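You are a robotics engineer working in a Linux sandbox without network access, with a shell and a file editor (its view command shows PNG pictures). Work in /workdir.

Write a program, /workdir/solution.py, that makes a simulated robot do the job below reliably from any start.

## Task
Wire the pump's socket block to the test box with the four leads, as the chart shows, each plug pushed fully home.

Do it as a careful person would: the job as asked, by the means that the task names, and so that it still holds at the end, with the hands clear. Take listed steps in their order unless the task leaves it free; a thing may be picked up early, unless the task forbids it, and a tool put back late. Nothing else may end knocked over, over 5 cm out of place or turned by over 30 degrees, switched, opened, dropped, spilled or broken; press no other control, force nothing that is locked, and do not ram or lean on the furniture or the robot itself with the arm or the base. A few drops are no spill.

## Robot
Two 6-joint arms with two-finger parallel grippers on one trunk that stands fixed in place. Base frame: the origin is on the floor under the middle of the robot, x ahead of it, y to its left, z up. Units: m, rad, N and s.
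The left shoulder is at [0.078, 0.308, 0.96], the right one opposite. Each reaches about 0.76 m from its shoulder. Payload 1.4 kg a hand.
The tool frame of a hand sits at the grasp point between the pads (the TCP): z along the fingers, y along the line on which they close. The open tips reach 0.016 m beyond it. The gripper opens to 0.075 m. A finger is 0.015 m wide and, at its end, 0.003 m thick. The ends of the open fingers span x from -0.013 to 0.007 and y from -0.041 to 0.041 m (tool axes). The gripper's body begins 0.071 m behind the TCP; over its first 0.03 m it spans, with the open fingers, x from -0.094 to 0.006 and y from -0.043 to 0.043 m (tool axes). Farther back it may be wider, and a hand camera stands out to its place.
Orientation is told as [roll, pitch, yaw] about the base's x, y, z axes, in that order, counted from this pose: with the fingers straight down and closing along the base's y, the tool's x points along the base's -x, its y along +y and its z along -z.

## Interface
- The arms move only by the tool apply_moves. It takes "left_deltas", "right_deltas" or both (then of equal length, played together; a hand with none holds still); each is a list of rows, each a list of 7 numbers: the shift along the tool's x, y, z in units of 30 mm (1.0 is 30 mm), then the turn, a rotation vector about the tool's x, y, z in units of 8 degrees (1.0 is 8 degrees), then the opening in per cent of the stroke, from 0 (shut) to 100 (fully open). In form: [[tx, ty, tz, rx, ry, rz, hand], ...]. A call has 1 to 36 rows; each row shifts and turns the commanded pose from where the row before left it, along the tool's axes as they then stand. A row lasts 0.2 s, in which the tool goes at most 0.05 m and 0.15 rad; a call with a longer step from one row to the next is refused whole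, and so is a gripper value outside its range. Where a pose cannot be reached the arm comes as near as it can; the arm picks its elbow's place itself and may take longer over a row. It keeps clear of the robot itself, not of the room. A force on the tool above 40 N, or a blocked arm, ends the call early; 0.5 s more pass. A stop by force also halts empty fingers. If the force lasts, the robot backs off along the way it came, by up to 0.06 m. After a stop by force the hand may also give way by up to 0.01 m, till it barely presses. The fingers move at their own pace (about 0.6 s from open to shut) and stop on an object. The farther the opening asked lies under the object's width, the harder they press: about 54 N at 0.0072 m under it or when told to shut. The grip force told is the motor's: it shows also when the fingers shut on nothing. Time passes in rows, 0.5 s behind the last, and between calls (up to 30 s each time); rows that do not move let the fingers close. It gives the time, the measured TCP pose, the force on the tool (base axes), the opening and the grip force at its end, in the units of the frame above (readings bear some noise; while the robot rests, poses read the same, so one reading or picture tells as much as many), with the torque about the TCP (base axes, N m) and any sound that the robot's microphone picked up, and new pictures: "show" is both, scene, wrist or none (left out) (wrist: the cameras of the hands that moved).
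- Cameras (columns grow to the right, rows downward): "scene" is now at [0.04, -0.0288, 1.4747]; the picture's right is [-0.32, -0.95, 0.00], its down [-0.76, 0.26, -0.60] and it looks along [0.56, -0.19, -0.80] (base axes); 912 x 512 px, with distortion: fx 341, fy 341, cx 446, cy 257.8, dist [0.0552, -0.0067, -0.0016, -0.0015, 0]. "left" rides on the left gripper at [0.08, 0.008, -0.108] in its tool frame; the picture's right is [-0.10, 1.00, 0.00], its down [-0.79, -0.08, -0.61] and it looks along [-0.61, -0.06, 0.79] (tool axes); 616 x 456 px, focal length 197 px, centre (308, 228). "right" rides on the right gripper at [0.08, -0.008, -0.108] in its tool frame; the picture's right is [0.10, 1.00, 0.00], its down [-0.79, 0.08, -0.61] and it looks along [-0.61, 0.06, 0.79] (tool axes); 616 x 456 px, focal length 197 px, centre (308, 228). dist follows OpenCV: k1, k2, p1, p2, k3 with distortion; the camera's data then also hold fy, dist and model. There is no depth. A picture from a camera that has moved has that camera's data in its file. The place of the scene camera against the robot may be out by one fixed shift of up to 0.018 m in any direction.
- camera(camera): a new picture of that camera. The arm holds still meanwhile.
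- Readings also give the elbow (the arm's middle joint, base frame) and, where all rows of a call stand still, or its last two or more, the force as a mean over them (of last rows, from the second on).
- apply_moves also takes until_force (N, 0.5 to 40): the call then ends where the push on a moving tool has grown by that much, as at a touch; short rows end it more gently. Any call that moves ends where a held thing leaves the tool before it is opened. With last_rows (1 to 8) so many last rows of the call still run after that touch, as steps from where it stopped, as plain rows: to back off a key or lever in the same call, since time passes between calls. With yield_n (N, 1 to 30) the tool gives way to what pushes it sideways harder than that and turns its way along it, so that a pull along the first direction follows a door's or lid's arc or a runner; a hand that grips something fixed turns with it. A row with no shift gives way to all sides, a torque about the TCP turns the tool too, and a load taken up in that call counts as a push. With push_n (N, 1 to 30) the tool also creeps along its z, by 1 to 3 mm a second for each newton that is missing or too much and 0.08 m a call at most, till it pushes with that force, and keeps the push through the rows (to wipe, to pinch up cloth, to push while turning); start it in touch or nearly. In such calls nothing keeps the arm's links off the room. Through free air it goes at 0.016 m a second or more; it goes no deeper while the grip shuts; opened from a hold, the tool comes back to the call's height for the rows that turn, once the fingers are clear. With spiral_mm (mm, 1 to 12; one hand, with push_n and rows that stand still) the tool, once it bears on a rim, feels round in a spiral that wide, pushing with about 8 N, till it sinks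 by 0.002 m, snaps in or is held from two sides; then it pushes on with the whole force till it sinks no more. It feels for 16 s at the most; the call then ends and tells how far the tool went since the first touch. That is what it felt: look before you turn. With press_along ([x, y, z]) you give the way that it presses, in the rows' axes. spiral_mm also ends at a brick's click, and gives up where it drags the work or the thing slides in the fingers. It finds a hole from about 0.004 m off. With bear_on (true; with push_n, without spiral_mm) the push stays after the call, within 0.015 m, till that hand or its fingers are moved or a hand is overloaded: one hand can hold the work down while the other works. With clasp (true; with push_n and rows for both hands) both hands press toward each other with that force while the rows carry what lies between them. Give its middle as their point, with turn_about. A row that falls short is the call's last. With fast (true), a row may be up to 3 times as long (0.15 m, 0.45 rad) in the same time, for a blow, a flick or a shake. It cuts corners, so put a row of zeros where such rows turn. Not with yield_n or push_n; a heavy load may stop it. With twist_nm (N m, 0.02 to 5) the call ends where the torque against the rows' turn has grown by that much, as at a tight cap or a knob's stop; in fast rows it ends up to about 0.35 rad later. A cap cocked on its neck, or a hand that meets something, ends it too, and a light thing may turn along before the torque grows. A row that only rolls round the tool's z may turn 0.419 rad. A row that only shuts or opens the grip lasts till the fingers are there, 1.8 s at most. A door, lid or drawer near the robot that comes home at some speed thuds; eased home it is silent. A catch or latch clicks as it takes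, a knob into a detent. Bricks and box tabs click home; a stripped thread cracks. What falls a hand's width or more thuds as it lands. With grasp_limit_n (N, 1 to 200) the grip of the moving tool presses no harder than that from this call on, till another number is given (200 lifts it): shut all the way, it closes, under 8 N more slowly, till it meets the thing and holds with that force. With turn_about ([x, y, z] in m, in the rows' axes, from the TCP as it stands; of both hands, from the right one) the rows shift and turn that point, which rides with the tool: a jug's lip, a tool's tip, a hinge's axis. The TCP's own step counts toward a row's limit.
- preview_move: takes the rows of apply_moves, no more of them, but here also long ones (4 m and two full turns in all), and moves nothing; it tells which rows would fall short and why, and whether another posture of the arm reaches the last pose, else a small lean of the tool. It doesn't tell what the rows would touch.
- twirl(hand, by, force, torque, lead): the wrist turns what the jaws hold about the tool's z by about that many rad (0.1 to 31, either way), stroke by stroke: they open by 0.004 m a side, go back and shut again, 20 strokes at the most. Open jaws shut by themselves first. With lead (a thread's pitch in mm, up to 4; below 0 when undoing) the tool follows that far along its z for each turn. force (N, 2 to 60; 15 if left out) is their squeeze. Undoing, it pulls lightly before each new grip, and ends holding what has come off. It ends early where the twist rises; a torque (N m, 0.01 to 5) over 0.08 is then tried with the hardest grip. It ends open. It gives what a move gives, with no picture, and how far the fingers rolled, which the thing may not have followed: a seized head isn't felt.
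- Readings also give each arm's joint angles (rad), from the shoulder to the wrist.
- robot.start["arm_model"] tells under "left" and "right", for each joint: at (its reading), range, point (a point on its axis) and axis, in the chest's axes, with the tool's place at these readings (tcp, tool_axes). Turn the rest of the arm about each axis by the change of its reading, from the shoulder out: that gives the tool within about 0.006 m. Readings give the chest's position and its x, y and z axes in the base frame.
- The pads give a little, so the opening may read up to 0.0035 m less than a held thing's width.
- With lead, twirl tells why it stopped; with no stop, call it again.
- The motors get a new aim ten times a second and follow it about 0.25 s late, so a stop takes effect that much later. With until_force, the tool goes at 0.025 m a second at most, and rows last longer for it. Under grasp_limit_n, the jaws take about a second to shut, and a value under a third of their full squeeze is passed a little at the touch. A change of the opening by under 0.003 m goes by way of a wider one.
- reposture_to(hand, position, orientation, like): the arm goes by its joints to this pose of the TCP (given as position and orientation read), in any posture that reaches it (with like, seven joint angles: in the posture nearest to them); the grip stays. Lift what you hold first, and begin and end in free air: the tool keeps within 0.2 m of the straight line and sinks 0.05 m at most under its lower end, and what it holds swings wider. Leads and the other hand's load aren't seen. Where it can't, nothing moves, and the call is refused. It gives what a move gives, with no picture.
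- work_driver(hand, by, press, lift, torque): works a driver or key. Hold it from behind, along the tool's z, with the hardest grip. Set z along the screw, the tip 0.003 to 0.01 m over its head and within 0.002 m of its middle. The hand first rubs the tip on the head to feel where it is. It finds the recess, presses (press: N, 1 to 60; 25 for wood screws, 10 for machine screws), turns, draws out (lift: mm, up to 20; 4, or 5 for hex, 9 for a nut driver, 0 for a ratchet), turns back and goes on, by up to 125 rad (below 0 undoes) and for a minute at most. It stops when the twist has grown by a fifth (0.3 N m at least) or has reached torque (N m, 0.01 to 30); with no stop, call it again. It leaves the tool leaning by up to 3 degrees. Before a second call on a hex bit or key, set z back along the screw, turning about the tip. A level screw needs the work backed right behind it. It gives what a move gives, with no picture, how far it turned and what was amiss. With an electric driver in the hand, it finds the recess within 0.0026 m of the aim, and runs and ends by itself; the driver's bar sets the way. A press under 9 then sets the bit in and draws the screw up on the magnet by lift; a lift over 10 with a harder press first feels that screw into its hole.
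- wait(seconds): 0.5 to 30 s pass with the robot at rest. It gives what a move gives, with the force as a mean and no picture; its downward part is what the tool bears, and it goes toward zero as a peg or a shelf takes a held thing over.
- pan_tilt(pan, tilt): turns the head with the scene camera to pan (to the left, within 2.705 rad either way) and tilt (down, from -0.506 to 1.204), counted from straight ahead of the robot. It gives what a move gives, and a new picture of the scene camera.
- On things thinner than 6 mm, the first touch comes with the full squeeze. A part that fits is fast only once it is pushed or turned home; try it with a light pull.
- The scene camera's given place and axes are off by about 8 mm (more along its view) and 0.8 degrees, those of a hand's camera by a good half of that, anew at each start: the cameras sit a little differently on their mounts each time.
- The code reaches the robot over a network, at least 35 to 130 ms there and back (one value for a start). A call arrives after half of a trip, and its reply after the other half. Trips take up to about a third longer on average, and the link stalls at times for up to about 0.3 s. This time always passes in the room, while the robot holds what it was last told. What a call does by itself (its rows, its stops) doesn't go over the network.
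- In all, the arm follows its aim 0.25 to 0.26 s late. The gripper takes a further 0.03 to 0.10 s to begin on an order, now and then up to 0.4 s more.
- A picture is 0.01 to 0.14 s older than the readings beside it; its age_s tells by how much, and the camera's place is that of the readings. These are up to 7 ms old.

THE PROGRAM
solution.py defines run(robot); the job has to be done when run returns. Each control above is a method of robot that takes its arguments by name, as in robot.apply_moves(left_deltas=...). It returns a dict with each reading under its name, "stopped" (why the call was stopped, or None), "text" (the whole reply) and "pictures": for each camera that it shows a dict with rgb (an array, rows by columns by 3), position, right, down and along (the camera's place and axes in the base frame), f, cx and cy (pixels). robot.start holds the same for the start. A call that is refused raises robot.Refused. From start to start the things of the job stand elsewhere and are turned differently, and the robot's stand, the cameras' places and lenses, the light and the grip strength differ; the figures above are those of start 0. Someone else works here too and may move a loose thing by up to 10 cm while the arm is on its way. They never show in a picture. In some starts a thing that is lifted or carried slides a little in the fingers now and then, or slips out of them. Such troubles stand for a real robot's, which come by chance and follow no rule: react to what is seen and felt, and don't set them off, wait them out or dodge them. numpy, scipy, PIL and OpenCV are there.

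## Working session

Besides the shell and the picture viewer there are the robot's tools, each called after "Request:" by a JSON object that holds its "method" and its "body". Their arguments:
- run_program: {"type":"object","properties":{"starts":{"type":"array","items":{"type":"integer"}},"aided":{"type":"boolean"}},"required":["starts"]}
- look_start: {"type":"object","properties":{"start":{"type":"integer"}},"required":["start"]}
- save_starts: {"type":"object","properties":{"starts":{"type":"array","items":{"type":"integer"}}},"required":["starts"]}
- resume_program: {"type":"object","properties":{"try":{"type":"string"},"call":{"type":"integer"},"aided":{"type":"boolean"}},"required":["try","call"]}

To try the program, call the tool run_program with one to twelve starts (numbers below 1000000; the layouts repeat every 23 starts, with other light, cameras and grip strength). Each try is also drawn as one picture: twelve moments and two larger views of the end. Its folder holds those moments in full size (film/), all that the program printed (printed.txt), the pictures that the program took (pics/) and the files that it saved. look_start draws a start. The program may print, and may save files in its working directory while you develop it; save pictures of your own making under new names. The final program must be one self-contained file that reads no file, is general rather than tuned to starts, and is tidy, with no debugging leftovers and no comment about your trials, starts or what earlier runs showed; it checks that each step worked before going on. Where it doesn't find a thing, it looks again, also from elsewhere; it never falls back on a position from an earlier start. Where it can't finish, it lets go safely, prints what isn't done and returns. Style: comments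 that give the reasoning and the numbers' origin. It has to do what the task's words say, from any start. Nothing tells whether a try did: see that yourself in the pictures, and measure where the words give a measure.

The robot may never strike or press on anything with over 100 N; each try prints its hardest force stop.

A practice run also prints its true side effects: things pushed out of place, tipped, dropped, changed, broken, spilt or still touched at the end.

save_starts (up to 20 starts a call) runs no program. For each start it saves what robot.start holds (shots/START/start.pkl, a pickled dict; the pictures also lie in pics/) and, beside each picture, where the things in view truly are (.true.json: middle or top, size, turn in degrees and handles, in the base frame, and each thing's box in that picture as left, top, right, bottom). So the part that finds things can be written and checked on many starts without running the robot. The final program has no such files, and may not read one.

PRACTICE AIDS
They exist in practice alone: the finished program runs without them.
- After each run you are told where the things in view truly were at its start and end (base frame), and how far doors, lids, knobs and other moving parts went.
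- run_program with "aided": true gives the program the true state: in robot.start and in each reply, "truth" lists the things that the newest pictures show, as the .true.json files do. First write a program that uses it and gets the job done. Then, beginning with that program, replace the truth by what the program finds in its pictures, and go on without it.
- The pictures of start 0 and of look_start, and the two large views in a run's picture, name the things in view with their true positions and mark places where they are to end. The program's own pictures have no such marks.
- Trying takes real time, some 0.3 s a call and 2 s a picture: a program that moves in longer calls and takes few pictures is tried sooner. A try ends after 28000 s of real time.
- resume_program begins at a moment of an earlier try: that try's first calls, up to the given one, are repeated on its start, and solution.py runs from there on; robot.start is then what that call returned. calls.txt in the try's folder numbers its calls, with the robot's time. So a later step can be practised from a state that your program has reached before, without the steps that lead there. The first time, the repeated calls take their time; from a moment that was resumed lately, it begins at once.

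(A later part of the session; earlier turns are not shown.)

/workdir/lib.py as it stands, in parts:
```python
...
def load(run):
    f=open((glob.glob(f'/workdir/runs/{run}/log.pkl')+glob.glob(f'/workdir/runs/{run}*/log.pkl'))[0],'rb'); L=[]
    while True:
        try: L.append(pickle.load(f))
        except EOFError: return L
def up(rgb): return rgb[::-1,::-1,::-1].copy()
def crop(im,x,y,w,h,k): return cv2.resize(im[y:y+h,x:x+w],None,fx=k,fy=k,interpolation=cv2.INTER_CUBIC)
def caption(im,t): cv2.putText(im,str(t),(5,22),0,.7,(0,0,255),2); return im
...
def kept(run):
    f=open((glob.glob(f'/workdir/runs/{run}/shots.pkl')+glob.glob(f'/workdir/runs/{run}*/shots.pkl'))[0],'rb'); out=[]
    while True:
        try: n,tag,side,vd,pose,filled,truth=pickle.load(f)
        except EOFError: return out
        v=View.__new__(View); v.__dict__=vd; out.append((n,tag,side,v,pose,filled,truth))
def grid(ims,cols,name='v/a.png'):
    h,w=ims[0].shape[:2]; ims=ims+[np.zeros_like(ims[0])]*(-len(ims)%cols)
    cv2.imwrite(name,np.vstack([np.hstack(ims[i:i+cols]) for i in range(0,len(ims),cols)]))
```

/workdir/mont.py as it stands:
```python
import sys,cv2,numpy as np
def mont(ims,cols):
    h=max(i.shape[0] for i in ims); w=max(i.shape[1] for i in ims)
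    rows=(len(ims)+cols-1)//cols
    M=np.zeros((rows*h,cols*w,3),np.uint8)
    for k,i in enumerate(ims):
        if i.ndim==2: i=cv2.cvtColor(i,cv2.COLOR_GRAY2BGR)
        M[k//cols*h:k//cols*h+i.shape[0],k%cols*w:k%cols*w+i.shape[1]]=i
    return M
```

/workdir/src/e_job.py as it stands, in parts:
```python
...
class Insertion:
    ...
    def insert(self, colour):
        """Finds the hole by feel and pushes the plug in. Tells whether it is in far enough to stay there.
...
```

```bash
cd /workdir; cat nn.sh; cat t55.py; python3 t55.py 026 | cut -c1-220 | head -120
```

```text
#!/bin/bash
grep -v -e creep -e align -e slide -e 'seen.*doubt [4-9]' -e 'seen.*doubt [1-9][0-9]' -e '  f [12]' -e before -e ' near ' runs/$1/notes.txt | sed 's/cmd-pos \[[^]]*\]//' | cut -c1-${2:-170}
# pushes: per insertion, sequence of (force, blocked row, advance)
import glob,re,sys
for d in sorted(sum([glob.glob(f'runs/{a}*') for a in sys.argv[1:]],[])):
    L=open(d+'/notes.txt').read().split('\n'); cur=''; seq=[]; ex=''
    for l in L:
        m=re.match(r'\d+ == (.*)',l)
        if m: cur=m.group(1)[:14]
        if ' ! ' in l:
            ex+=('S' if 'snap' in l else '')+('B'+re.search(r'row (\d+)',l).group(1)+('h' if 'outside' in l else '') if 'blocked' in l else '')
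        if ' 8 N ' in l: ex=''; seq=[]
        m=re.match(r'\d+\s+f (\d+) pos \[\s*(\S+)',l)
        if m: seq.append((m.group(1),float(m.group(2)),ex)); ex=''
        m=re.match(r'\d+\s+(pressed|again) (.*)',l)
        if m:
            print(d[5:],cur,' '.join('%s:%+.1f%s'%(f,x-seq[0][1],e) for f,x,e in seq),'|',m.group(1),m.group(2)[:26]); seq=[]
026_start47 green EARTH 17:+0.0 20:+6.1S 20:+6.7 | pressed [13.6  0.  -6.6] True
026_start47 green PE 17:+0.0 20:+3.4 22:+5.0 24:+7.2 24:-1.1SB3h 20:+5.6 | pressed [12.4  0.6 -4. ] True
026_start47 yellow 12 uF 17:+0.0B5 20:+4.7SB11 20:+4.6B11 22:+4.8B12 | pressed [12.6  0.3 -0.2] True
026_start47 yellow Z 17:+0.0S 20:+2.1 | pressed [12.1  0.1  2.1] True
026_start47 blue V 17:+0.0S 20:+1.8 | pressed [13.6 -0.  -0.6] True
026_start47 blue N 17:+0.0 20:+5.4S 20:+5.7 | pressed [13.9  0.4  2.8] True
026_start47 red L 17:+0.0 20:+5.3S 20:+5.8 | pressed [13.7  0.4  0.4] True
026_start47 red U 17:+0.0 20:+5.0S 20:+5.5 | pressed [12.2  0.1  1.4] True
026_start49 green EARTH 17:+0.0 20:+2.4SB2 20:+2.3B10 22:+2.3B11 | pressed [13.8  0.1 -4.2] True
026_start49 green PE 17:+0.0S 20:+2.0 | pressed [13.6  0.1 -4.1] True
026_start49 yellow 12 uF 17:+0.0B5 20:+6.0SB11 20:+6.1B11 22:+6.0B12 | pressed [13.1  0.2  1.8] True
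026_start49 yellow Z 17:+0.0S 20:+1.5 | pressed [13.6  0.5 -0.4] True
026_start49 blue V 17:+0.0S 20:+1.5 | pressed [13.7  0.  -1.8] True
026_start49 blue N 17:+0.0S 20:+1.6 | pressed [13.7  0.3 -0.1] True
026_start49 red L 17:+0.0S 20:+1.1 | pressed [11.1  0.4  4.3] True
026_start49 red U 17:+0.0S 20:+1.8 | pressed [11.1 -0.1  0.2] True
026_start51 green EARTH 17:+0.0B5 20:+4.7SB10 20:+8.0 | pressed [13.5  0.2 -5.8] True
026_start51 green PE 17:+0.0S 20:+2.1 | pressed [13.7  0.3 -3.5] True
026_start51 yellow 12 uF 17:+0.0B5 20:+1.1B11 22:+4.9SB12 20:+4.9B11 22:+4.7B12 | pressed [10.9  0.2  1.3] True
026_start51 yellow Z 17:+0.0 20:+5.0S 20:+5.5 | pressed [13.7  0.2  1.9] True
026_start51 blue V 17:+0.0 20:+5.0S 20:+5.5 | pressed [11.2  0.   3. ] True
026_start51 blue N 17:+0.0 20:+2.2 22:+3.4 24:-0.4B3 24:-0.6B8 | pressed [ 8.7  0.3 -2.4] False
026_start51 again N 0.006 17:+0.0SB9 20:+3.3 | again 4.8 pos [ -26.3 -255.1   1
026_start51 red L 17:+0.0 20:+5.3S 20:+5.6 | pressed [13.6  0.5 -2.9] True
026_start51 red U 17:+0.0S 20:+1.6 | pressed [12.4 -0.   2.2] True
026_start52 green EARTH 17:+0.0B5 20:+5.3SB10 20:+5.6B10 22:+5.6B11 | pressed [13.7  0.2 -3.5] True
026_start52 green PE 17:+0.0S 20:+2.2 | pressed [13.6  0.3 -3.8] True
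026_start52 yellow 12 uF 17:+0.0B5 20:+4.6SB11 20:+5.0B11 22:+5.1B12 | pressed [12.9  0.3  1.6] True
026_start52 yellow Z 17:+0.0 20:+4.5S 20:+5.2 | pressed [10.1  0.2  2.4] True
026_start52 blue V 17:+0.0 20:+4.2S 20:+4.7 | pressed [11.2 -0.   3. ] True
026_start52 blue N 17:+0.0S 20:+2.0 | pressed [13.7  0.3 -0.2] True
026_start52 red L 17:+0.0 20:+5.0S 20:+5.6 | pressed [10.9  0.3  4.2] True
026_start52 red U 17:+0.0 20:+4.9S 20:+5.4 | pressed [12.4  0.2  1.5] True
026_start55 green EARTH 17:+0.0SB5 20:+0.1B10 22:+0.7B11 | pressed [13.9  0.3 -2.5] True
026_start55 green PE 17:+0.0S 20:+2.2 | pressed [12.7  0.4 -3.7] True
026_start55 yellow 12 uF 17:+0.0B5 20:+1.7B11 22:+6.1SB12 20:+6.2B11 22:+6.5B12 | pressed [12.7  0.3  1.3] True
026_start55 yellow Z 17:+0.0 20:+2.5 22:+3.8 24:+8.1S 20:+7.6 | pressed [13.2  0.3 -1.3] True
026_start55 blue V 17:+0.0 20:+2.6 22:+4.0 24:+5.0 24:+5.2 | pressed [8.9 0.3 2.2] False
026_start55 again V 0.006 17:+0.0 20:+1.7 22:+2.6 24:+3.9 24:+4.2 | again 1.4 pos [-28.9 -88.7  13.3
026_start55 blue N 17:+0.0S 20:+1.9 | pressed [13.8  0.3 -2.2] True
026_start55 red L 17:+0.0S 20:+1.5 | pressed [11.8  0.4  2.8] True
026_start55 red U 17:+0.0S 20:+1.4 | pressed [9.2 0.1 2.6] True
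026_start55 again V 0.0024 17:+0.0 20:+1.4 22:+2.3 24:+3.1 24:+3.3 | again 1.1 pos [-26.  -88.6  14.2
026_start56 green EARTH 17:+0.0B5 20:+5.3SB10 20:+6.1B10 22:+6.4B11 | pressed [14.1  0.3 -1.3] True
026_start56 green PE 17:+0.0S 20:+2.2 | pressed [13.7  1.1  0.1] True
026_start56 yellow 12 uF 17:+0.0B5 20:+5.6SB11 20:+5.2B11 22:+5.5B12 | pressed [14.   0.3 -0.3] True
026_start56 yellow Z 17:+0.0 20:+5.4S 20:+6.0 | pressed [13.6  0.1  2.2] True
026_start56 blue V 17:+0.0 20:+4.6S 20:+5.2 | pressed [12.2  0.3  2.4] True
026_start56 blue N 17:+0.0S 20:+2.0 | pressed [13.7  0.6  1. ] True
026_start56 red L 17:+0.0 20:+5.2S 20:+5.6 | pressed [13.7  0.3  2.4] True
026_start56 red U 17:+0.0S 20:+1.7 | pressed [ 9.8 -0.   4.2] True
026_start57 green EARTH 17:+0.0B5 20:+3.2SB11 20:+4.0B11 22:+4.7B12 | pressed [13.9  0.1 -3.6] True
026_start57 green PE 17:+0.0S 20:+1.8 | pressed [13.6  0.4 -4.8] True
026_start57 yellow 12 uF 17:+0.0B5 20:+4.9SB10 20:+4.9B10 22:+4.8B11 | pressed [12.7 -0.4  1. ] True
026_start57 yellow Z 17:+0.0S 20:-4.0B2 22:-3.8B8 | pressed [13.6 -0.2  0.4] True
026_start57 blue V 17:+0.0B5 20:+5.8SB10 20:+8.9 | pressed [13.9  0.2 -0.4] True
026_start57 blue N 17:+0.0B4 20:+0.8B8 22:+0.8B9 24:+1.0B10 24:+0.8B10 | pressed [3.7 0.5 6.8] NOT IN
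026_start57 blue N 17:+0.0 20:+4.6S 20:+5.0 | pressed [11.7  0.3  2.6] True
026_start57 red L 17:+0.0S 20:+1.9 | pressed [12.3  0.1  2.9] True
026_start57 red U 17:+0.0S 20:+2.1 | pressed [11.5 -0.3  2.8] True
026_start60 green EARTH 17:+0.0 20:+5.1S 20:+5.8 | pressed [13.5  0.1 -4.3] True
026_start60 green PE 17:+0.0 20:+5.8S 20:+6.4 | pressed [12.9  0.4 -1.8] True
026_start60 yellow 12 uF 17:+0.0B5 20:+4.2SB11 20:+4.5B11 22:+4.5B12 | pressed [11.1 -0.2  3.2] True
026_start60 yellow Z 17:+0.0S 20:+1.5 | pressed [10.1 -0.1  3.7] True
026_start60 blue V 17:+0.0S 20:+1.3 | pressed [10.5  0.   3.8] True
026_start60 blue N 17:+0.0 20:+1.9 22:+2.7 24:+3.5 24:+3.7 | pressed [ 7.2  0.1 -2.6] False
026_start60 again N 0.006 17:+0.0SB9 20:+3.6 | again 6.5 pos [ -23.9 -254.7   1
026_start60 red L 17:+0.0S 20:+1.2 | pressed [11.4  0.2  3.5] True
026_start60 red U 17:+0.0 20:+2.3 22:+3.9 24:+7.6S 20:+6.8 | pressed [10.  -0.3  3. ] True
026_start61 green EARTH 17:+0.0B5 20:+5.8SB11 20:+6.5B11 22:+6.5B12 | pressed [13.8 -0.  -2.7] True
026_start61 green PE 17:+0.0S 20:+1.6 | pressed [13.5  0.1 -5.5] True
026_start61 yellow 12 uF 17:+0.0B5 20:+1.5B10 22:+6.0SB11 20:+5.6B10 22:+5.6B11 | pressed [12.4  0.3  1.9] True
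026_start61 yellow Z 17:+0.0 20:+5.8S 20:+6.3 | pressed [10.5  0.1  2.4] True
026_start61 blue V 17:+0.0S 20:+1.5 | pressed [11.7 -0.2  3.2] True
026_start61 blue N 17:+0.0S 20:+1.6 | pressed [12.4  0.1 -0.7] True
026_start61 red L 17:+0.0S 20:+2.6 | pressed [13.5  0.4  1.3] True
026_start61 red U 17:+0.0S 20:+2.7 | pressed [11.6  1.8  1. ] True
026_start63 yellow 12 uF 17:+0.0B5 20:+4.6SB11 20:+4.5B11 22:+5.3B12 | pressed [12.9  0.1  1. ] True
026_start63 yellow Z 17:+0.0 20:+3.4 22:+4.5 24:+4.8 24:+4.9 | pressed [11.4  0.   2.7] False
026_start63 again Z 0.006 17:+0.0 20:+1.0 22:+1.8 24:-1.5B2 24:-2.6B10 | again -0.0 pos [ -29.5 -134.3   
026_start63 blue V 17:+0.0 20:+1.3 22:+2.7 24:+3.8 24:+4.1 | pressed [6.5 0.2 3.3] False
026_start63 again V 0.006 17:+0.0S 20:+1.3 | again 3.8 pos [-27.4 -89.5  10.3
026_start63 blue N 17:+0.0 20:+1.9 22:-0.6SB2 20:+5.2 | pressed [8.6 0.5 3.3] True
026_start63 red L 17:+0.0 20:+5.5S 20:+6.0 | pressed [12.9  0.4  2.3] True
026_start63 red U 17:+0.0 20:+3.6 22:+4.3 24:+5.2 24:+5.4 | pressed [ 7.1 -0.   5.6] False
026_start63 again U 0.006 17:+0.0 20:+0.9B2 22:+3.0SB10 20:+6.5 | again 5.8 pos [-25.9 -44.6  12.1
026_start63 green EARTH 17:+0.0B5 20:+4.7SB10 20:+4.9B10 22:+5.0B11 | pressed [13.3  0.1 -4.9] True
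026_start63 green PE 17:+0.0S 20:+2.3 | pressed [13.6  0.5 -6. ] True
026_start63 again Z 0.0031 17:+0.0 20:-3.0B3 22:-2.9B9 24:-3.0B10 24:-2.8B10 | again -0.1 pos [ -27.1 -134.8   
026_start64 yellow 12 uF 17:+0.0B5 20:+5.3SB11 20:+6.2B11 22:+6.9B12 | pressed [13.   0.1  0.8] True
026_start64 yellow Z 17:+0.0S 20:+1.6 | pressed [13.7  0.1 -0.4] True
026_start64 blue V 17:+0.0 20:+2.9S 20:+3.1 | pressed [12.5  0.1  2.7] True
026_start64 blue N 17:+0.0 20:+2.1 22:+3.6 24:+0.1B2 24:+0.5B9 | pressed [9.5 0.4 1.9] False
026_start64 again N 0.006 17:+0.0SB8 20:+3.6 | again 4.3 pos [ -26.9 -255.2   1
026_start64 red L 17:+0.0S 20:+1.4 | pressed [12.6  0.2  1.1] True
026_start64 red U 17:+0.0S 20:+2.0 | pressed [10.7  0.   3.8] True
026_start64 green EARTH 17:+0.0B5 20:+5.2SB10 20:+5.5B10 22:+5.1B11 | pressed [14.   0.  -2.3] True
026_start64 green PE 17:+0.0S 20:+2.1 | pressed [13.7  0.5 -2.2] True
026_start66 green EARTH 17:+0.0 20:+5.4S 20:+5.9 | pressed [13.7  0.2 -4.1] True
026_start66 green PE 17:+0.0S 20:+2.0 | pressed [13.7 -0.4 -0.8] True
026_start66 yellow 12 uF 17:+0.0B5 20:+4.9SB11 20:+5.5B11 22:+5.8B12 | pressed [11.4  0.   2.4] True
026_start66 yellow Z 17:+0.0 20:+1.4 22:+2.8 24:+4.2 24:+4.5 | pressed [ 8.5 -0.1 -0.1] False
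026_start66 again Z 0.006 17:+0.0SB7 20:+2.9 | again 3.2 pos [ -28.1 -134.3   1
026_start66 blue V 17:+0.0 20:+1.5 22:+2.0 24:+3.0 24:+3.4 | pressed [5.6 0.1 4.5] NOT IN
026_start66 blue V 17:+0.0 20:+1.6 22:+3.1 24:+3.8 24:+4.0 | pressed [8.7 0.1 4.5] False
026_start66 again V 0.006 17:+0.0S 20:+2.0 | again 5.4 pos [-23.7 -89.8  13. 
026_start66 blue N 17:+0.0S 20:+1.6 | pressed [11.1  0.3  3. ] True
026_start66 red L 17:+0.0 20:+5.4S 20:+6.2 | pressed [12.1  0.3  3.9] True
026_start66 red U 17:+0.0 20:+2.5 22:+3.9 24:+5.4 24:+5.7 | pressed [11.8 -0.2  0.9] False
026_start66 again U 0.006 17:+0.0S 20:+1.2 22:+1.7 24:+2.3 24:+2.7 | again -0.5 pos [-31.5 -44.2   8.
026_start66 again U 0.0004 17:+0.0 20:+1.0 22:+1.7 24:+2.5 24:+2.5 | again 0.1 pos [-26.  -44.6  11.1
```

```bash
cd /workdir; cat src/c_arm.py
```

```text
# ---------------------------------------------------------------- the arms
FINGERS_DOWN = np.diag([-1.0, 1.0, -1.0])
JOINTS = [0, 1, 3, 4, 5, 6]  # the third of the seven readings is a dummy
STROKE = 0.075
# The joints act as springs with friction. The figures are fitted to the lag between commands, readings and pictures.
PLAY = np.array([0.003, 0.001, 0.001, 0.001, 0.002, 0.0])  # a link trails its motor's reading by this (rad)
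# Friction holds a joint this far (rad) behind its command; the shoulder by more for each m that the wrist is out.
FRICTION, SHOULDER_FRICTION = np.array([0.0035, 0.003, 0.0155, 0.0155, 0.015, 0.012]) + PLAY, 0.049
STIFFNESS = np.array([80.0, 80.0, 80.0, 10.0, 10.0, 10.0])  # N m per rad of lag
SAG = np.array([0.0, 0.025, 0.025, 0.11, 0.17, 0.0])  # unread give, in rad per m of the hand's lever about the joint
TIPS = np.array([0.003, 0.0, 0.012])  # between the fingertips, in tool axes
HEEL = np.array([0.009, 0.0, 0.018])  # the corner of the fingertips that meets the bench
WRIST, SPAN = np.array([-0.044, 0.0, -0.166]), 0.63  # where the last two axes meet; its farthest from the shoulder


def hand_axes(heading, tilt, roll=0.0):
    """Tool axes with the fingers leaning forward by tilt, rolled about the level heading."""
    return turn([0, 0, heading]) @ turn([roll, 0, 0]) @ turn([0, -tilt, 0]) @ FINGERS_DOWN


def finger(side, width):
    """Corners of the last 40 mm of a finger in tool axes: a wedge, as the hand's camera shows it."""
    return np.array([[x * MM, side * (width / 2 + (y + 0.2) * MM), z * MM]
                     for z, xs, thick in ((16, (-2.3, 7), 3), (-24, (-43.5, 7.7), 10)) for x in xs for y in (0, thick)])


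class Chain:
    """The kinematics of one arm."""

    def __init__(self, model, chest):
        self.rest = np.array(model["at"])[JOINTS]
        self.low, self.high = np.array(model["range"])[JOINTS].T
        self.points = carry(chest, np.array(model["point"])[JOINTS])
        self.axes = np.array([unit(chest[:3, :3] @ a) for a in np.array(model["axis"])[JOINTS]])
        self.tool = chest @ framed(model["tool_axes"], model["tcp"])

    def forward(self, angles):
        """The tool's pose and its Jacobian (shift of the TCP, then turn, in base axes)."""
        pose, points, axes = np.eye(4), [], []
        for point, axis, angle in zip(self.points, self.axes, angles - self.rest):
            points.append(carry(pose, point))
            axes.append(pose[:3, :3] @ axis)
            rotation = turn(axis * angle)
            pose = pose @ frame(rotation, point - rotation @ point)
        pose = pose @ self.tool
        return pose, np.r_[np.cross(axes, pose[:3, 3] - np.array(points)).T, np.transpose(axes)]

    def torques(self, angles, force, point):
        """The joints' torques from a force (base axes) at a point of the tool."""
        pose, jacobian = self.forward(angles)
        return jacobian.T @ np.r_[force, np.cross(pose[:3, :3] @ point, force)]

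    def friction(self, angles):
        return FRICTION + SHOULDER_FRICTION * self.torques(angles, -UP, WRIST) * [0, 1, 0, 0, 0, 0]

    def sag(self, angles):
        return SAG * self.torques(angles, -UP, [0, 0, -0.14])

    def inverse(self, goal, angles):
        """Joint angles for a pose, and whether they reach it."""
        weight = np.array([1, 1, 1, 0.2, 0.2, 0.2])  # a turn counts as at a hand's length
        for _ in range(40):
            pose, jacobian = self.forward(angles)
            miss, jacobian = gap(pose, goal) * weight, jacobian * weight[:, None]
            if norm(miss) < 5e-5:
                break
            step = jacobian.T @ np.linalg.solve(jacobian @ jacobian.T + 1e-5 * np.eye(6), miss)
            angles = np.clip(angles + step * min(1, 0.4 / np.abs(step).max()), self.low, self.high)
        return angles, norm(miss) < 1e-3


class Arm:
    """One arm with its camera. Poses are true ones in the panel frame, commands are in the robot's terms."""

    def __init__(self, robot, side):
        self.robot, self.side, self.sign = robot, side, 1 if side == "left" else -1
        start = robot.start
        self.chain = Chain(start["arm_model"][side], framed(start["chest axes"], start["chest position"]))
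        self.base, self.offsets = np.eye(4), np.zeros(6)  # the base's pose, and the errors of the joints' readings
        self.sightings, self.fitted = [], np.zeros(15)  # the pictures that they are fitted to, and that fit
        self.trim = np.eye(4)  # what a close look at the panel adds to them
        self.command, self.bias = None, np.zeros(6)  # the commanded pose, and the joints' lasting lag behind it
        self.opening, self.heard, self.other = STROKE, "", None
        self.cargo, self.ahead = np.zeros((0, 4)), 0.0  # balls round a held plug, and how far forward it sits
        self.take(start)
        self.mount = inv(self.reading) @ View(start["pictures"][side]).pose

    def take(self, reply):
        """Takes in the readings of a reply."""
        self.reply = reply
        self.heard += "".join(line for line in reply["text"].splitlines() if line.startswith("heard"))
        axes = Rotation.from_euler("xyz", reply[self.side + "_orientation"]).as_matrix() @ FINGERS_DOWN
        self.reading = frame(axes, reply[self.side + "_position"])
        if self.command is None or reply["stopped"]:  # a stop puts both arms' commands about where their tools are
            self.command, self.load = self.reading, np.zeros(6)
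        motors = self.chain.inverse(self.reading, np.array(reply[self.side + "_joint angles"])[JOINTS])[0]
        lead = self.chain.inverse(self.command, motors)[0] - motors - self.bias
        self.angles = motors - PLAY * np.clip(2 * lead / self.chain.friction(motors), -1, 1)
        self.width, self.force = reply[self.side + "_width"], reply[self.side + "_wrist_force"]

    def place(self, angles):
        """The tool's true pose when the joints read these angles."""
        return self.trim @ self.base @ self.chain.forward(angles + self.offsets + self.chain.sag(angles))[0]

    @property
    def pose(self):
        return self.place(self.angles)

    def solve(self, goal, angles):
        """The readings, near these, at which the tool truly is at goal, and whether it gets there."""
        angles, reached = self.chain.inverse(inv(self.trim @ self.base) @ goal, angles + self.offsets)
        return angles - self.offsets - self.chain.sag(angles - self.offsets), reached

    def posture(self, goal, bend=0.6):
        """Joint angles for a pose with some travel to spare, or None; the elbow is straight at 0.43 rad."""
        wrist = carry(inv(self.base) @ goal, WRIST) - self.chain.points[0]
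        if norm(wrist) > SPAN:
            return None
        swing = -np.arctan2(wrist[1], wrist[0])
        angles, reached = self.solve(goal, np.array([swing, 0.6, 1.8, 0.3, 1.57, swing + heading_of(goal)]))
        spare = np.minimum(angles - self.chain.low, self.chain.high - angles).min()
        return angles if reached and angles[2] > bend and spare > 0.08 else None

    def rows(self, commands, most=(0.049, 0.145)):
        """Rows that lead from the present command through these; most is just under a row's limits (m, rad)."""
        rows, pose = [], self.command
        for command in commands:
            leap = gap(pose, command)
            for left in range(int(max(norm(leap[:3]) / most[0], norm(leap[3:]) / most[1])), -1, -1):
                following = nudged(pose, gap(pose, command) / (left + 1))
                step = inv(pose) @ following
                rows.append([*(step[:3, 3] / 0.03), *(turn_vector(step[:3, :3]) / rad(8)), 100 * self.opening / STROKE])
                pose = following
        return np.array(rows).tolist()

    def reaches(self, commands):
        """Asks the robot, as only it knows whether the arm would meet the trunk or the other arm."""
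        outline = self.rows(commands[::-1 - len(commands) // 30][::-1], (1.0, 3.0))
        return "short" not in self.robot.preview_move(**{self.side + "_deltas": outline})["text"]

    def send(self, commands, load):
        """Runs commands, and tells whether they all ran. load is the lag that the last one holds in store."""
        for first in range(0, len(commands), 24):
            batch = commands[first:first + 24]
            rows = self.rows(batch)
            for row in range(0, len(rows), 36):
                reply = self.robot.apply_moves(**{self.side + "_deltas": rows[row:row + 36]})
                self.command, self.load = batch[-1], load
                self.take(reply)
                if self.reply["stopped"]:
                    self.other.take(self.reply)
                    return False
                if "out of reach" in self.reply["text"]:
                    self.regain()
                    return False
        return True

    def regain(self):
        """A row that falls short leaves the command unknown; a move by the joints to where the tool is resets it."""
        where, axes, like = (self.reply[f"{self.side}_{name}"] for name in ("position", "orientation", "joint angles"))
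        self.command = None
        try:
            self.take(self.robot.reposture_to(hand=self.side, position=where, orientation=axes, like=like))
        except self.robot.Refused:
            self.take(self.reply)

    def routes(self, goal, boxes):
        """Ways to goal that stay clear of the boxes, the shortest first, as lists of poses.

        They run straight in the joints, so all of a way is within reach, and slowly near a box.
        """
        balls, last = np.r_[hand_balls(max(self.opening, self.width)), self.cargo], self.posture(goal)
        if last is None:
            return
        # A way keeps 12 mm from each box, or nearly as much as its ends do.
        least = np.minimum(clearances(self.pose, balls, boxes), clearances(goal, balls, boxes))
        least = np.minimum(least, 0.015) - 0.003

        @lru_cache(None)
        def leg(angles, end):
            angles, path, rooms = np.array(angles), [], np.zeros(1)
            while np.abs(end - angles).max() > 1e-6:
                stride = np.clip(1.5 * rooms.min(), 0.025, 0.08)
                angles = angles + (end - angles) * min(1, stride / np.abs(end - angles).max())
                path.append(self.place(angles))
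                rooms = clearances(path[-1], balls, boxes)
                if (rooms < least).any():
                    return None
            return path

        def corners(pose):
            poses = [shifted(pose, x=x, z=z) for x, z in product((0.0, -0.06, -0.12, 0.06), (0.02, 0.06, 0.11, 0.17))]
            return [tuple(angles) for angles in map(self.posture, poses) if angles is not None]

        first, last = tuple(self.angles), tuple(last)
        if leg(first, last) is not None:
            yield leg(first, last) or [goal]
        ways = list(product([first], [first, *corners(self.pose)], [last, *corners(goal)], [last]))[1:]
        for _, out, back, _ in sorted(ways, key=lambda way: norm(np.diff(way, axis=0), axis=1).sum()):
            if all(leg(*ends) is not None for ends in ((first, out), (back, last), (out, back))):
                yield leg(first, out) + leg(out, back) + leg(back, last)

    def travel(self, goal, boxes, pace=0.049):
        """Goes to goal through free air, and tells whether it got there. A lasting miss is learned as a bias."""
        for path in islice(self.routes(goal, boxes), 0, 24, 3):  # ways that follow each other are much alike
            commands = self.plan(path, pace, np.zeros(6))
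            if self.reaches(commands):
                arrived = self.send(commands, np.zeros(6))
                if arrived:
                    self.bias = np.clip(self.bias + 0.4 * (self.solve(goal, self.angles)[0] - self.angles), -0.03, 0.03)
                return arrived
        return False

    def plan(self, goals, pace, load):
        """Commands that lead the tool along straight lines through the goals, ahead of friction and by load more.

        A joint that goes on keeps the lead that it has now. One that turns back starts with too
        little, so that small corrections close in from one side.
        """
        angles, commands, friction = self.angles, [], self.chain.friction(self.angles)
        lead = self.chain.inverse(self.command, angles + self.load)[0] - angles - self.bias - self.load
        lead, mark = np.clip(lead, -friction - 0.012, friction + 0.012), angles
        path = between(self.pose, goals, pace)
        path += path[-1:] * (int(np.abs(load - self.load).max() / 0.04) - len(path))  # a push builds up gradually
        for i, pose in enumerate(path, 1):
            angles = self.solve(pose, angles)[0]
            way, friction = np.sign(angles - mark) * (np.abs(angles - mark) > 0.001), self.chain.friction(angles)
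            extra = (np.maximum(lead * way, 0.75 * friction) - friction) * np.exp(-np.abs(angles - mark) / 0.1)
            lead, mark = np.where(way == 0, [lead, mark], [way * (friction + extra), angles])
            aim = angles + lead + self.bias + self.load + (load - self.load) * i / len(path)
            commands.append(self.chain.forward(aim)[0])
        return commands + commands[-1:]

    def move(self, *goals, pace=0.01, push=(0.0, 0.0, 0.0), at=(0.0, 0.0, 0.0)):
        """Goes straight through the goals and ends with a push (N) at a point in tool axes.

        The joints are springs. To push without turning the hand, each is led by the lag that its
        share of the force needs.
        """
        angles = self.solve(goals[-1], self.angles)[0] + self.offsets
        load = self.chain.torques(angles, self.base[:3, :3].T @ push, at) / STIFFNESS
        commands = self.plan(goals, pace, load)
        small = max(norm(gap(self.command, command)[:3]) for command in commands) < 0.025
        return (small or self.reaches(commands)) and self.send(commands, load)

    def settle(self, goal, within):
        """Goes to a nearby goal in free air, and makes up what friction leaves over, to within (m, by axis)."""
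        for _ in range(4):
            if not self.move(goal):
                return False
            step = gap(self.pose, goal)
            if (np.abs(step[:3] @ turn([0, 0, heading_of(goal)])) < within).all() and norm(step[3:]) < 0.03:
                break
        return True

    def grip(self, opening):
        self.opening = opening
        return self.send([self.command], self.load)

    def look(self):
        """A picture from the hand's camera, with the camera's true pose."""
        view = View(self.robot.camera(camera=self.side)["pictures"][self.side])
        view.pose = self.pose @ self.mount
        return view

    def find_mount(self, view, mount):
        """The camera's place on the hand, corrected by the outlines of the fingertips against the bench."""
        green = view.rgb[..., 1].astype(float) - view.rgb[..., 0]
        # The fingers are grey and the bench is green; any other colour is a lead's, and is left out.
        leads = cv2.dilate(np.uint8((np.ptp(view.rgb, axis=2) > 35) & (view.rgb.argmax(2) != 1)), np.ones((5, 5)))
        step = np.zeros(6)
        for radius, blur in ((30, 3), (16, 1), (16, 0.5)):
            disc = np.mgrid[-radius:radius + 1, -radius:radius + 1].reshape(2, -1).T
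            windows = []
            for side in (1, -1):
                tip = view.pixels([0.003, side * (self.width / 2 + 0.002), 0.009], nudged(mount, step))
                pixels = disc[norm(disc, axis=1) < radius] + tip.round().astype(int)
                pixels = pixels[leads[pixels[:, 1], pixels[:, 0]] == 0]
                values = green[pixels[:, 1], pixels[:, 0]]
                low, high = np.percentile(values, [3, 70])
                windows.append((finger(side, self.width), pixels, 1 - np.clip((values - low) / (high - low), 0, 1.1)))

            def misfit(x):
                misses = [(cover(view.pixels(corners, nudged(mount, x)), pixels, blur) - seen) / 0.3
                          for corners, pixels, seen in windows]
                return np.concatenate([*misses, x[:3] / 0.005, x[3:] / 0.008])  # the mount's stated errors

            step = least_squares(misfit, step, x_scale=0.005, diff_step=1e-3, max_nfev=15).x
        return nudged(mount, step)

    def calibrate(self, base, mount):
        """Fits the base's place, the joints' offsets and the camera's turn to all sightings of the panel.

        The fingertips fix the camera's mount but for a small turn about them.
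        """
        # How far each may be out, after the robot's data: the base's shift and turn, the joints, the camera.
        spread = np.r_[0.03, 0.03, 0.008, 0.01, 0.015, 0.04, [0.04] * 6, [0.008] * 3]
        bent = [angles + self.chain.sag(angles) for angles, *_ in self.sightings]

        def misfit(x):
            self.base, self.offsets = nudged(base, x[:6]), x[6:12]
            self.mount = frame(turn(x[12:]), TIPS - turn(x[12:]) @ TIPS) @ mount
            misses = [x / spread]
            for angles, (_, view, model, seen) in zip(bent, self.sightings):
                miss = view.pixels(model, self.base @ self.chain.forward(angles + self.offsets)[0] @ self.mount) - seen
                # Play in the joints shifts a whole picture by half a pixel; a landmark's own noise is less.
                misses += [softened(miss.mean(0) / 0.5), softened((miss - miss.mean(0)) / 0.15)]
            return np.concatenate(misses)

        self.fitted = least_squares(misfit, self.fitted, x_scale=spread, method="lm").x
        misfit(self.fitted)
```

```bash
cd /workdir; for b in 022 023 024 025 026; do echo $b $(python3 t55.py $b | grep -c 'pressed.*True') $(python3 t55.py $b | grep -c 'pressed.*False') $(python3 t55.py $b | grep -c 'NOT IN')  $(python3 t55.py $b | grep -c 'again'); done; python3 t55.py 025 | grep -v True | cut -c1-200;  ./nn.sh 026_start55 200 | awk '/== blue V/{f=1} /== blue N/{f=0} f'; ./nn.sh 026_start55 200 | tail -32
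```

```text
022 93 5 0 3
023 92 3 0 3
024 93 3 0 3
025 87 0 0 0
026 86 10 2 13
376 == blue V
381 view left (60,195,130 h-35)
382    seen blue (165,252,-38 h-2) 0.88 11 doubt 0.0
382    seen blue (163,198,-38 h-2) 0.86 18 doubt 0.0
382    orders [0.  0.2] [0. 0.] []
382    truth (171,254,-38 h-2 t90) (169,200,-38 h-2 t90)
382   do fit_plug 0.00 left ['(165,252,-38 h-2)', '(155,253,-26 h-2)']
385    hover (170,252,-38 h-2) 0.75 truth (171,254,-38 h-2 t90) (169,200,-38 h-2 t90)
389    down pos [157.6 253.2 -24.5]  goal-pos [ 2.8 -0.8 -1.3  0.3 -0.3 -0.5] F [-5.4 -0.1  5.6] w 0.0262
390    shut pos [158.9 253.8 -24.4]   F [-5.  -0.1  4.9] w 0.0124
396    carried True pos [-90.7 -91.7  48.7]   F [-3.6  4.1  0.7] w 0.0124
400    in hand [ 0.2 -0.1 -6.6] 0.83 ahead 1.5 true (-49.0,-92.1,7.0 t89) rel (4.0,0.3,1.2)
405    touch [-0.3  0.3  2.8] true (-27.0,-89.1,0.0 t89) rel (4.6,0.6,0.6)
411    8 N [4.  0.4 2.6] true (-23.0,-89.2,0.0 t90) rel (4.2,0.8,1.2)
421    pressed [8.9 0.3 2.2] False
424 == again V 0.006
441       ! ['heard: snap']
442    again 1.4 pos [-28.9 -88.7  13.3]   F [-2.5 -2.4 -0.4] w 0.0124
541    seen red (117,-559,-38 h-48) 0.87 38 doubt 0.0
541    orders [0.6] [0.6] []
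541    truth (129,-571,-39 h131 t90) (-16,-214,0 h0 t90)
541   do fit_plug 0.00 right ['(117,-559,-38 h-48)', '(109,-554,-26 h-28)']
544    hover (117,-561,-38 h-49) 0.85 truth (129,-571,-39 h131 t90) (-16,-214,0 h0 t90)
547    down pos [ 109.5 -554.3  -26.5]  goal-pos [-0.8 -0.9  0.7  0.1  0.2 -0.2] F [-1.3 -0.3  3.9] w 0.0279
548    shut pos [ 109.3 -556.5  -26.5]   F [-0.8  0.4  3.8] w 0.0118
556    carried True pos [-88.3 -48.1  44.1]   F [-0.2 -0.6  1.2] w 0.0118
560    in hand [-0.5 -0.6 -8.7] 0.80 ahead -1.5 true (-29.0,-41.2,9.0 t90) rel (16.6,2.3,1.9)
567    touch [0.1 0.  2.6] true (-10.0,-44.2,0.0 t90) rel (18.1,0.9,1.1)
571    8 N [3.6 0.1 2.8] true (-6.0,-44.2,0.0 t90) rel (18.6,0.9,1.5)
573       ! ['heard: snap']
578    pressed [9.2 0.1 2.6] True
589    seated EARTH [-5.1] 0.68 truth (-0,-294,0 h179 t91) (-16,-0,0 h1 t90)
589    seated EARTH [-4.1] 0.72 truth (-0,-294,0 h179 t91) (-16,-0,0 h1 t90)
589    seated PE [-5.3] 0.67 truth (-0,-294,0 h179 t91) (-16,-0,0 h1 t90)
589    seated PE [-3.2] 0.71 truth (-0,-294,0 h179 t91) (-16,-0,0 h1 t90)
589    seated 12 uF [0.5] 0.77 truth (-16,-374,0 h-1 t90) (-17,-134,0 h0 t91)
589    seated 12 uF [-2.3] 0.82 truth (-16,-374,0 h-1 t90) (-17,-134,0 h0 t91)
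589    seated Z [-0.4] 0.69 truth (-16,-374,0 h-1 t90) (-17,-134,0 h0 t91)
589    seated Z [1.6] 0.77 truth (-16,-374,0 h-1 t90) (-17,-134,0 h0 t91)
589    seated V [2.6] 0.81 truth (-19,-89,0 h0 t89) (-0,-254,0 h-180 t90)
589    seated V [2.3] 0.83 truth (-19,-89,0 h0 t89) (-0,-254,0 h-180 t90)
589 == again V 0.002462946728424971
607    again 1.1 pos [-26.  -88.6  14.2]   F [-1.1 -3.9  0.2] w 0.0124
610    seated N [3.9] 0.67 truth (-19,-89,0 h0 t89) (-0,-254,0 h-180 t90)
610    seated N [2.2] 0.83 truth (-19,-89,0 h0 t89) (-0,-254,0 h-180 t90)
610    seated L [2.4] 0.82 truth (-0,-44,0 h-179 t89) (-16,-214,0 h0 t90)
610    seated L [2.3] 0.83 truth (-0,-44,0 h-179 t89) (-16,-214,0 h0 t90)
610    seated U [-1.5] 0.78 truth (-0,-44,0 h-179 t89) (-16,-214,0 h0 t90)
610    seated U [1.5] 0.83 truth (-0,-44,0 h-179 t89) (-16,-214,0 h0 t90)
615 END 615 (-0,-294,0 h179 t91) (-16,-0,0 h1 t91) | (-16,-374,0 h-1 t90) (-17,-134,0 h0 t91) | (-19,-89,0 h0 t89) (-0,-254,0 h-180 t90) | (-0,-44,0 h-179 t89) (-16,-214,0 h0 t90)
```

```bash
cd /workdir; cat > t60.py <<'E'
from lib import *
L=load(sys.argv[1]); a,b=int(sys.argv[2]),int(sys.argv[3])
for i in range(a,b+1):
    n,kw,r=L[i]
    if n!='apply_moves': print(i,n); continue
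    side=list(kw)[0].split('_')[0]
    T=[(np.round(np.array(t['centre'])*1000).astype(int).tolist(),t['yaw'],t['tilt']) for t in (r.get('truth') or []) if t['name']==sys.argv[4]+' plug']
    print(i,len(kw[side+'_deltas']),np.array(r[side+'_position'])*1000,np.degrees(r[side+'_orientation']),'F',r[side+'_wrist_force'],'M',r[side+'_moment'],'w',r[side+'_width'],r[side+'_grasp_force'],[l for l in r['text'].split('\n') if l.startswith(('heard','stopped'))],T)
E
python3 t60.py 026_start55 405 423 blue; python3 t60.py 026_start55 428 443 blue;  python3 t60.py 026_start55 594 608 blue; python3 - <<'E'
import sys; sys.path.insert(0,'/workdir')
from lib import *
L=load('026_start55'); print(L[418][2]['text'])
E
```

```text
405 camera
406 6 [450.2  37.  801.8] [ -3.72 -45.61   0.4 ] F [-2.5, 0.2, 4.0] M [0.06, 0.02, -0.05] w 0.0124 55.6 [] [([472, 45, 785], -90.0, 90), ([665, 312, 746], 116.0, 90)]
407 5 [450.   35.5 801.6] [ -3.32 -45.15   0.  ] F [-7.8, 5.8, 5.9] M [0.01, -0.16, 0.04] w 0.0124 54.8 [] [([473, 45, 785], -90.0, 90), ([665, 312, 746], 116.0, 90)]
408 5 [451.   36.7 800.8] [ -3.5  -45.21   0.29] F [-4.8, 0.3, 7.7] M [0.14, -0.1, 0.07] w 0.0124 54.3 [] [([473, 45, 785], -90.0, 90), ([665, 312, 746], 116.0, 90)]
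409 preview_move
410 3 [456.   38.6 804.3] [ -5.1  -45.61   2.18] F [-2.0, -3.1, -2.1] M [0.12, 0.18, -0.02] w 0.0124 54.8 [] [([476, 45, 785], -90.0, 90), ([665, 312, 746], 116.0, 90)]
411 camera
412 preview_move
413 4 [461.   41.4 805.1] [ -3.9  -46.29   1.2 ] F [-16.9, 1.8, -1.8] M [-0.05, 0.3, -0.04] w 0.0124 54.7 [] [([479, 45, 785], -90.0, 90), ([665, 312, 746], 117.0, 90)]
414 preview_move
415 2 [463.7  42.6 805.7] [ -3.72 -46.52   1.09] F [-22.6, 3.8, -0.1] M [-0.01, 0.15, 0.11] w 0.0124 54.6 [] [([480, 45, 785], -91.0, 90), ([665, 312, 746], 117.0, 90)]
416 2 [465.2  43.2 806.3] [ -3.72 -46.01   0.69] F [-26.5, 5.2, 1.1] M [-0.01, 0.06, 0.14] w 0.0124 55.3 [] [([481, 45, 785], -91.0, 90), ([665, 312, 746], 117.0, 90)]
417 2 [466.2  43.9 806.3] [ -3.5  -46.01   0.63] F [-29.6, 4.6, 2.1] M [-0.05, 0.06, 0.12] w 0.0124 54.7 [] [([481, 45, 785], -91.0, 90), ([665, 312, 746], 117.0, 90)]
418 2 [466.4  44.1 806.3] [ -3.44 -45.78   0.4 ] F [-30.6, 4.8, 2.8] M [-0.01, 0.09, 0.16] w 0.0124 55.0 [] [([481, 45, 785], -91.0, 89), ([665, 312, 746], 117.0, 90)]
419 preview_move
420 11 [459.9  38.7 803.3] [ -3.61 -43.6   -0.69] F [-8.4, 1.4, 5.6] M [-0.03, -0.24, 0.14] w 0.0124 54.8 [] [([481, 45, 786], -92.0, 89), ([665, 312, 746], 117.0, 90)]
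421 camera
422 1 [463.9  43.9 802. ] [ -3.84 -43.32   0.17] F [-4.9, 2.9, 2.0] M [0.01, 0.02, -0.02] w 0.0262 0.0 [] [([480, 45, 785], -90.0, 89), ([665, 312, 746], 117.0, 90)]
423 preview_move
428 preview_move
429 4 [459.3  37.2 823.4] [ -3.72 -45.09   0.06] F [0.5, 0.0, 1.9] M [0.02, 0.08, -0.06] w 0.0262 0.0 [] [([480, 45, 785], -91.0, 89), ([665, 312, 746], 117.0, 90)]
430 2 [458.9  36.3 823. ] [ -3.78 -45.09   0.06] F [-4.3, 4.4, 1.1] M [-0.01, -0.03, -0.06] w 0.0262 0.1 [] [([480, 45, 785], -91.0, 89), ([665, 312, 746], 117.0, 90)]
431 preview_move
432 6 [459.4  34.5 803.3] [ -3.32 -45.21  -0.29] F [0.0, -0.3, 2.2] M [0.03, 0.08, 0.0] w 0.0262 0.1 [] [([480, 45, 785], -91.0, 89), ([665, 312, 746], 117.0, 90)]
433 1 [459.5  34.5 803.1] [ -3.21 -45.49  -0.52] F [0.8, 0.0, 3.6] M [0.02, 0.02, 0.01] w 0.0124 55.3 [] [([480, 45, 785], -90.0, 90), ([665, 312, 746], 117.0, 90)]
434 preview_move
435 8 [466.1  40.8 805.7] [ -3.27 -46.12   0.97] F [-21.7, 6.3, 0.9] M [-0.01, 0.11, 0.04] w 0.0124 55.1 [] [([480, 45, 785], -90.0, 89), ([665, 312, 746], 117.0, 90)]
436 2 [468.   42.4 806.4] [ -2.81 -46.18   0.11] F [-25.2, 3.3, 1.0] M [0.05, 0.14, 0.15] w 0.0124 54.9 [] [([480, 45, 785], -91.0, 89), ([665, 312, 746], 118.0, 90)]
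437 2 [469.   43.3 806.9] [ -2.98 -45.89   0.23] F [-29.1, 4.3, 2.3] M [0.02, -0.01, 0.11] w 0.0124 55.4 [] [([481, 45, 785], -91.0, 89), ([665, 312, 746], 118.0, 90)]
438 2 [470.4  44.5 807.2] [ -2.98 -45.89  -0.11] F [-32.4, 2.7, 3.4] M [0.03, 0.03, 0.15] w 0.0124 55.3 [] [([481, 45, 785], -91.0, 89), ([665, 312, 746], 118.0, 90)]
439 2 [470.7  44.7 807.2] [ -3.15 -45.66   0.  ] F [-33.0, 3.6, 4.7] M [0.08, -0.02, 0.11] w 0.0124 55.6 [] [([481, 45, 785], -91.0, 89), ([665, 312, 746], 118.0, 90)]
440 preview_move
441 11 [464.   39.5 806. ] [ -4.81 -43.2   -0.4 ] F [-2.5, -2.4, -0.4] M [-0.01, -0.18, 0.11] w 0.0124 55.0 ['heard: snap'] [([481, 45, 786], -92.0, 87), ([665, 312, 746], 118.0, 90)]
442 camera
443 1 [467.8  44.7 806.1] [ -4.93 -43.2    0.4 ] F [-1.2, -0.3, -1.7] M [0.03, 0.04, 0.03] w 0.0263 0.3 [] [([480, 45, 785], -91.0, 89), ([665, 312, 746], 118.0, 90)]
594 4 [463.9  33.1 825.9] [ -3.5  -45.32   0.  ] F [0.6, 0.3, 2.1] M [0.01, 0.06, -0.08] w 0.0262 0.0 [] [([480, 45, 785], -90.0, 89), ([483, -120, 785], 90.0, 90)]
595 2 [463.8  36.6 823.7] [ -3.78 -45.38   0.23] F [2.2, -2.7, -0.9] M [0.07, 0.05, 0.06] w 0.0262 0.0 [] [([480, 45, 785], -90.0, 89), ([483, -120, 785], 90.0, 90)]
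596 preview_move
597 6 [464.2  37.6 804.9] [ -3.78 -45.09   0.06] F [-1.0, -0.5, 2.0] M [0.02, 0.02, 0.05] w 0.0262 0.0 [] [([480, 45, 785], -90.0, 89), ([483, -120, 785], 90.0, 90)]
598 1 [464.   37.4 804.8] [ -3.78 -45.09   0.06] F [-1.2, 0.3, 3.9] M [0.02, 0.02, 0.08] w 0.0124 54.5 [] [([480, 45, 785], -91.0, 89), ([483, -120, 785], 90.0, 90)]
599 preview_move
600 8 [469.9  42.  807.7] [ -3.5  -46.01   0.8 ] F [-22.5, 5.8, 3.2] M [-0.09, 0.25, -0.03] w 0.0124 55.2 [] [([480, 45, 785], -91.0, 90), ([483, -120, 785], 90.0, 90)]
601 2 [471.3  43.  808. ] [ -3.09 -46.12   0.4 ] F [-27.7, 4.8, 2.4] M [-0.01, 0.08, 0.13] w 0.0124 54.1 [] [([481, 45, 785], -91.0, 90), ([483, -120, 785], 90.0, 90)]
602 2 [472.3  43.8 808.5] [ -2.92 -45.89   0.11] F [-29.6, 4.4, 2.5] M [0.02, 0.1, 0.17] w 0.0124 54.8 [] [([481, 45, 785], -91.0, 89), ([483, -120, 785], 90.0, 90)]
603 2 [473.2  44.6 808.7] [ -2.98 -45.89   0.  ] F [-30.5, 4.3, 4.2] M [0.02, 0.06, 0.16] w 0.0124 55.1 [] [([481, 45, 785], -91.0, 89), ([483, -120, 785], 90.0, 90)]
604 2 [473.4  44.8 808.7] [ -3.04 -45.78   0.  ] F [-32.4, 3.4, 4.2] M [0.01, 0.07, 0.13] w 0.0124 55.5 [] [([481, 45, 785], -91.0, 89), ([483, -120, 785], 90.0, 90)]
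605 preview_move
606 11 [466.8  39.9 806.9] [ -4.7  -44.    -0.57] F [-1.1, -3.9, 0.2] M [0.02, -0.09, 0.12] w 0.0124 55.3 [] [([481, 46, 786], -92.0, 89), ([483, -120, 785], 90.0, 90)]
607 camera
608 1 [470.9  45.  806.9] [ -5.1  -44.     0.29] F [1.6, -1.6, -0.6] M [0.05, 0.02, 0.01] w 0.0267 0.4 [] [([480, 45, 785], -91.0, 89), ([483, -120, 785], 90.0, 90)]
time: 633.8
left_position: [0.4664, 0.0441, 0.8063]
left_orientation: [-0.06, -0.799, 0.007]
left_wrist_force: [-30.6, 4.8, 2.8]
left_moment: [-0.01, 0.09, 0.16]
left_width: 0.0124
left_grasp_force: 55.0
left_joint angles: [0.66, 0.592, 0.0, 1.955, -0.115, 1.979, 0.489]
left_elbow: [0.1898, 0.1991, 1.1777]
right_position: [0.3121, -0.5042, 1.0165]
right_orientation: [-0.054, -0.336, 0.047]
right_wrist_force: [1.6, -1.1, 0.5]
right_moment: [-0.06, 0.01, -0.07]
right_width: 0.0257
right_grasp_force: 0.0
right_joint angles: [-0.686, 0.068, 0.0, 1.604, 1.182, 1.391, -0.696]
right_elbow: [0.0886, -0.3235, 1.2247]
left joints allow a turn about the tool's z of: [2.443, -1.571]
chest position: [-0.0004, 0.0, 0.96]
chest axes: [[1.0, 0.0, 0.0006], [0.0, 1.0, 0.0], [-0.0006, 0.0, 1.0]]
head pan, tilt: [-0.253, 1.108]
stops so far: 8
```

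```bash
cd /workdir; ls runs/026_start55 runs/026_start55/pics | head -30; ls runs/026_start55/pics | tail -30; python3 - <<'E'
import sys; sys.path.insert(0,'/workdir')
from lib import *
K=kept('026_start55'); print([(k[0],k[1],k[2]) for k in K][-22:])
E
```

```text
runs/026_start55:
calls.txt
film
film.png
log.pkl
notes.txt
pics
printed.txt
shots.pkl
solution.py

runs/026_start55/pics:
000_left.json
000_left.png
000_right.json
000_right.png
000_scene.json
000_scene.png
008_right.json
008_right.png
012_right.json
012_right.png
016_right.json
016_right.png
019_right.json
019_right.png
023_right.json
023_right.png
027_right.json
027_right.png
550_right.json
550_right.png
565_right.json
565_right.png
569_right.json
569_right.png
576_right.json
576_right.png
583_right.json
583_right.png
590_right.json
590_right.png
593_right.json
593_right.png
610_right.json
610_right.png
617_right.json
617_right.png
621_right.json
621_right.png
628_right.json
628_right.png
634_right.json
634_right.png
640_left.json
640_left.png
643_left.json
643_left.png
658_left.json
658_left.png
[(265, 'choose yellow', 'right'), (268, 'pick yellow', 'right'), (283, 'check_hold yellow', 'right'), (296, 'choose yellow', 'left'), (302, 'pick yellow', 'right'), (330, 'choose yellow', 'left'), (336, 'pick yellow', 'right'), (350, 'check_hold yellow', 'right'), (382, 'choose blue', 'left'), (385, 'pick blue', 'left'), (400, 'check_hold blue', 'left'), (449, 'choose blue', 'left'), (452, 'pick blue', 'left'), (468, 'check_hold blue', 'left'), (499, 'choose red', 'right'), (502, 'pick red', 'right'), (517, 'check_hold red', 'right'), (541, 'choose red', 'right'), (544, 'pick red', 'right'), (560, 'check_hold red', 'right'), (584, 'inspect ', 'right'), (589, 'inspect ', 'left')]
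```

```bash
cd /workdir; ls runs/026_start55/pics | grep png | tr '\n' ' '; python3 - <<'E'
import sys; sys.path.insert(0,'/workdir')
from lib import *
K=kept('026_start55')
ims=[]
for n in (400,468,589):
    k=[k for k in K if k[0]==n][0]; ims.append(caption(crop(up(k[3].rgb),160,170,300,220,2),n))
import glob
for f in sorted(glob.glob('runs/026_start55/pics/6[45]*left.png')):
    ims.append(caption(crop(cv2.imread(f)[::-1,::-1].copy(),160,170,300,220,2),f[-12:]))
grid(ims,3)
E
```

```text
000_left.png 000_right.png 000_scene.png 008_right.png 012_right.png 016_right.png 019_right.png 023_right.png 027_right.png 030_right.png 034_right.png 038_right.png 042_right.png 048_left.png 051_left.png 055_left.png 059_left.png 062_left.png 066_left.png 070_left.png 073_left.png 077_left.png 081_left.png 085_left.png 091_left.png 117_left.png 120_left.png 151_left.png 155_left.png 174_left.png 179_left.png 187_left.png 195_left.png 202_left.png 206_left.png 220_left.png 227_left.png 233_left.png 241_left.png 251_right.png 254_right.png 270_right.png 274_right.png 281_right.png 293_right.png 301_right.png 304_right.png 321_right.png 325_right.png 335_left.png 341_right.png 371_left.png 377_right.png 392_right.png 398_right.png 405_right.png 416_right.png 425_left.png 428_left.png 444_left.png 449_left.png 456_left.png 466_left.png 472_left.png 487_left.png 495_left.png 498_left.png 515_left.png 524_left.png 530_left.png 537_left.png 547_right.png 550_right.png 565_right.png 569_right.png 576_right.png 583_right.png 590_right.png 593_right.png 610_right.png 617_right.png 621_right.png 628_right.png 634_right.png 640_left.png 643_left.png 658_left.png 
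```

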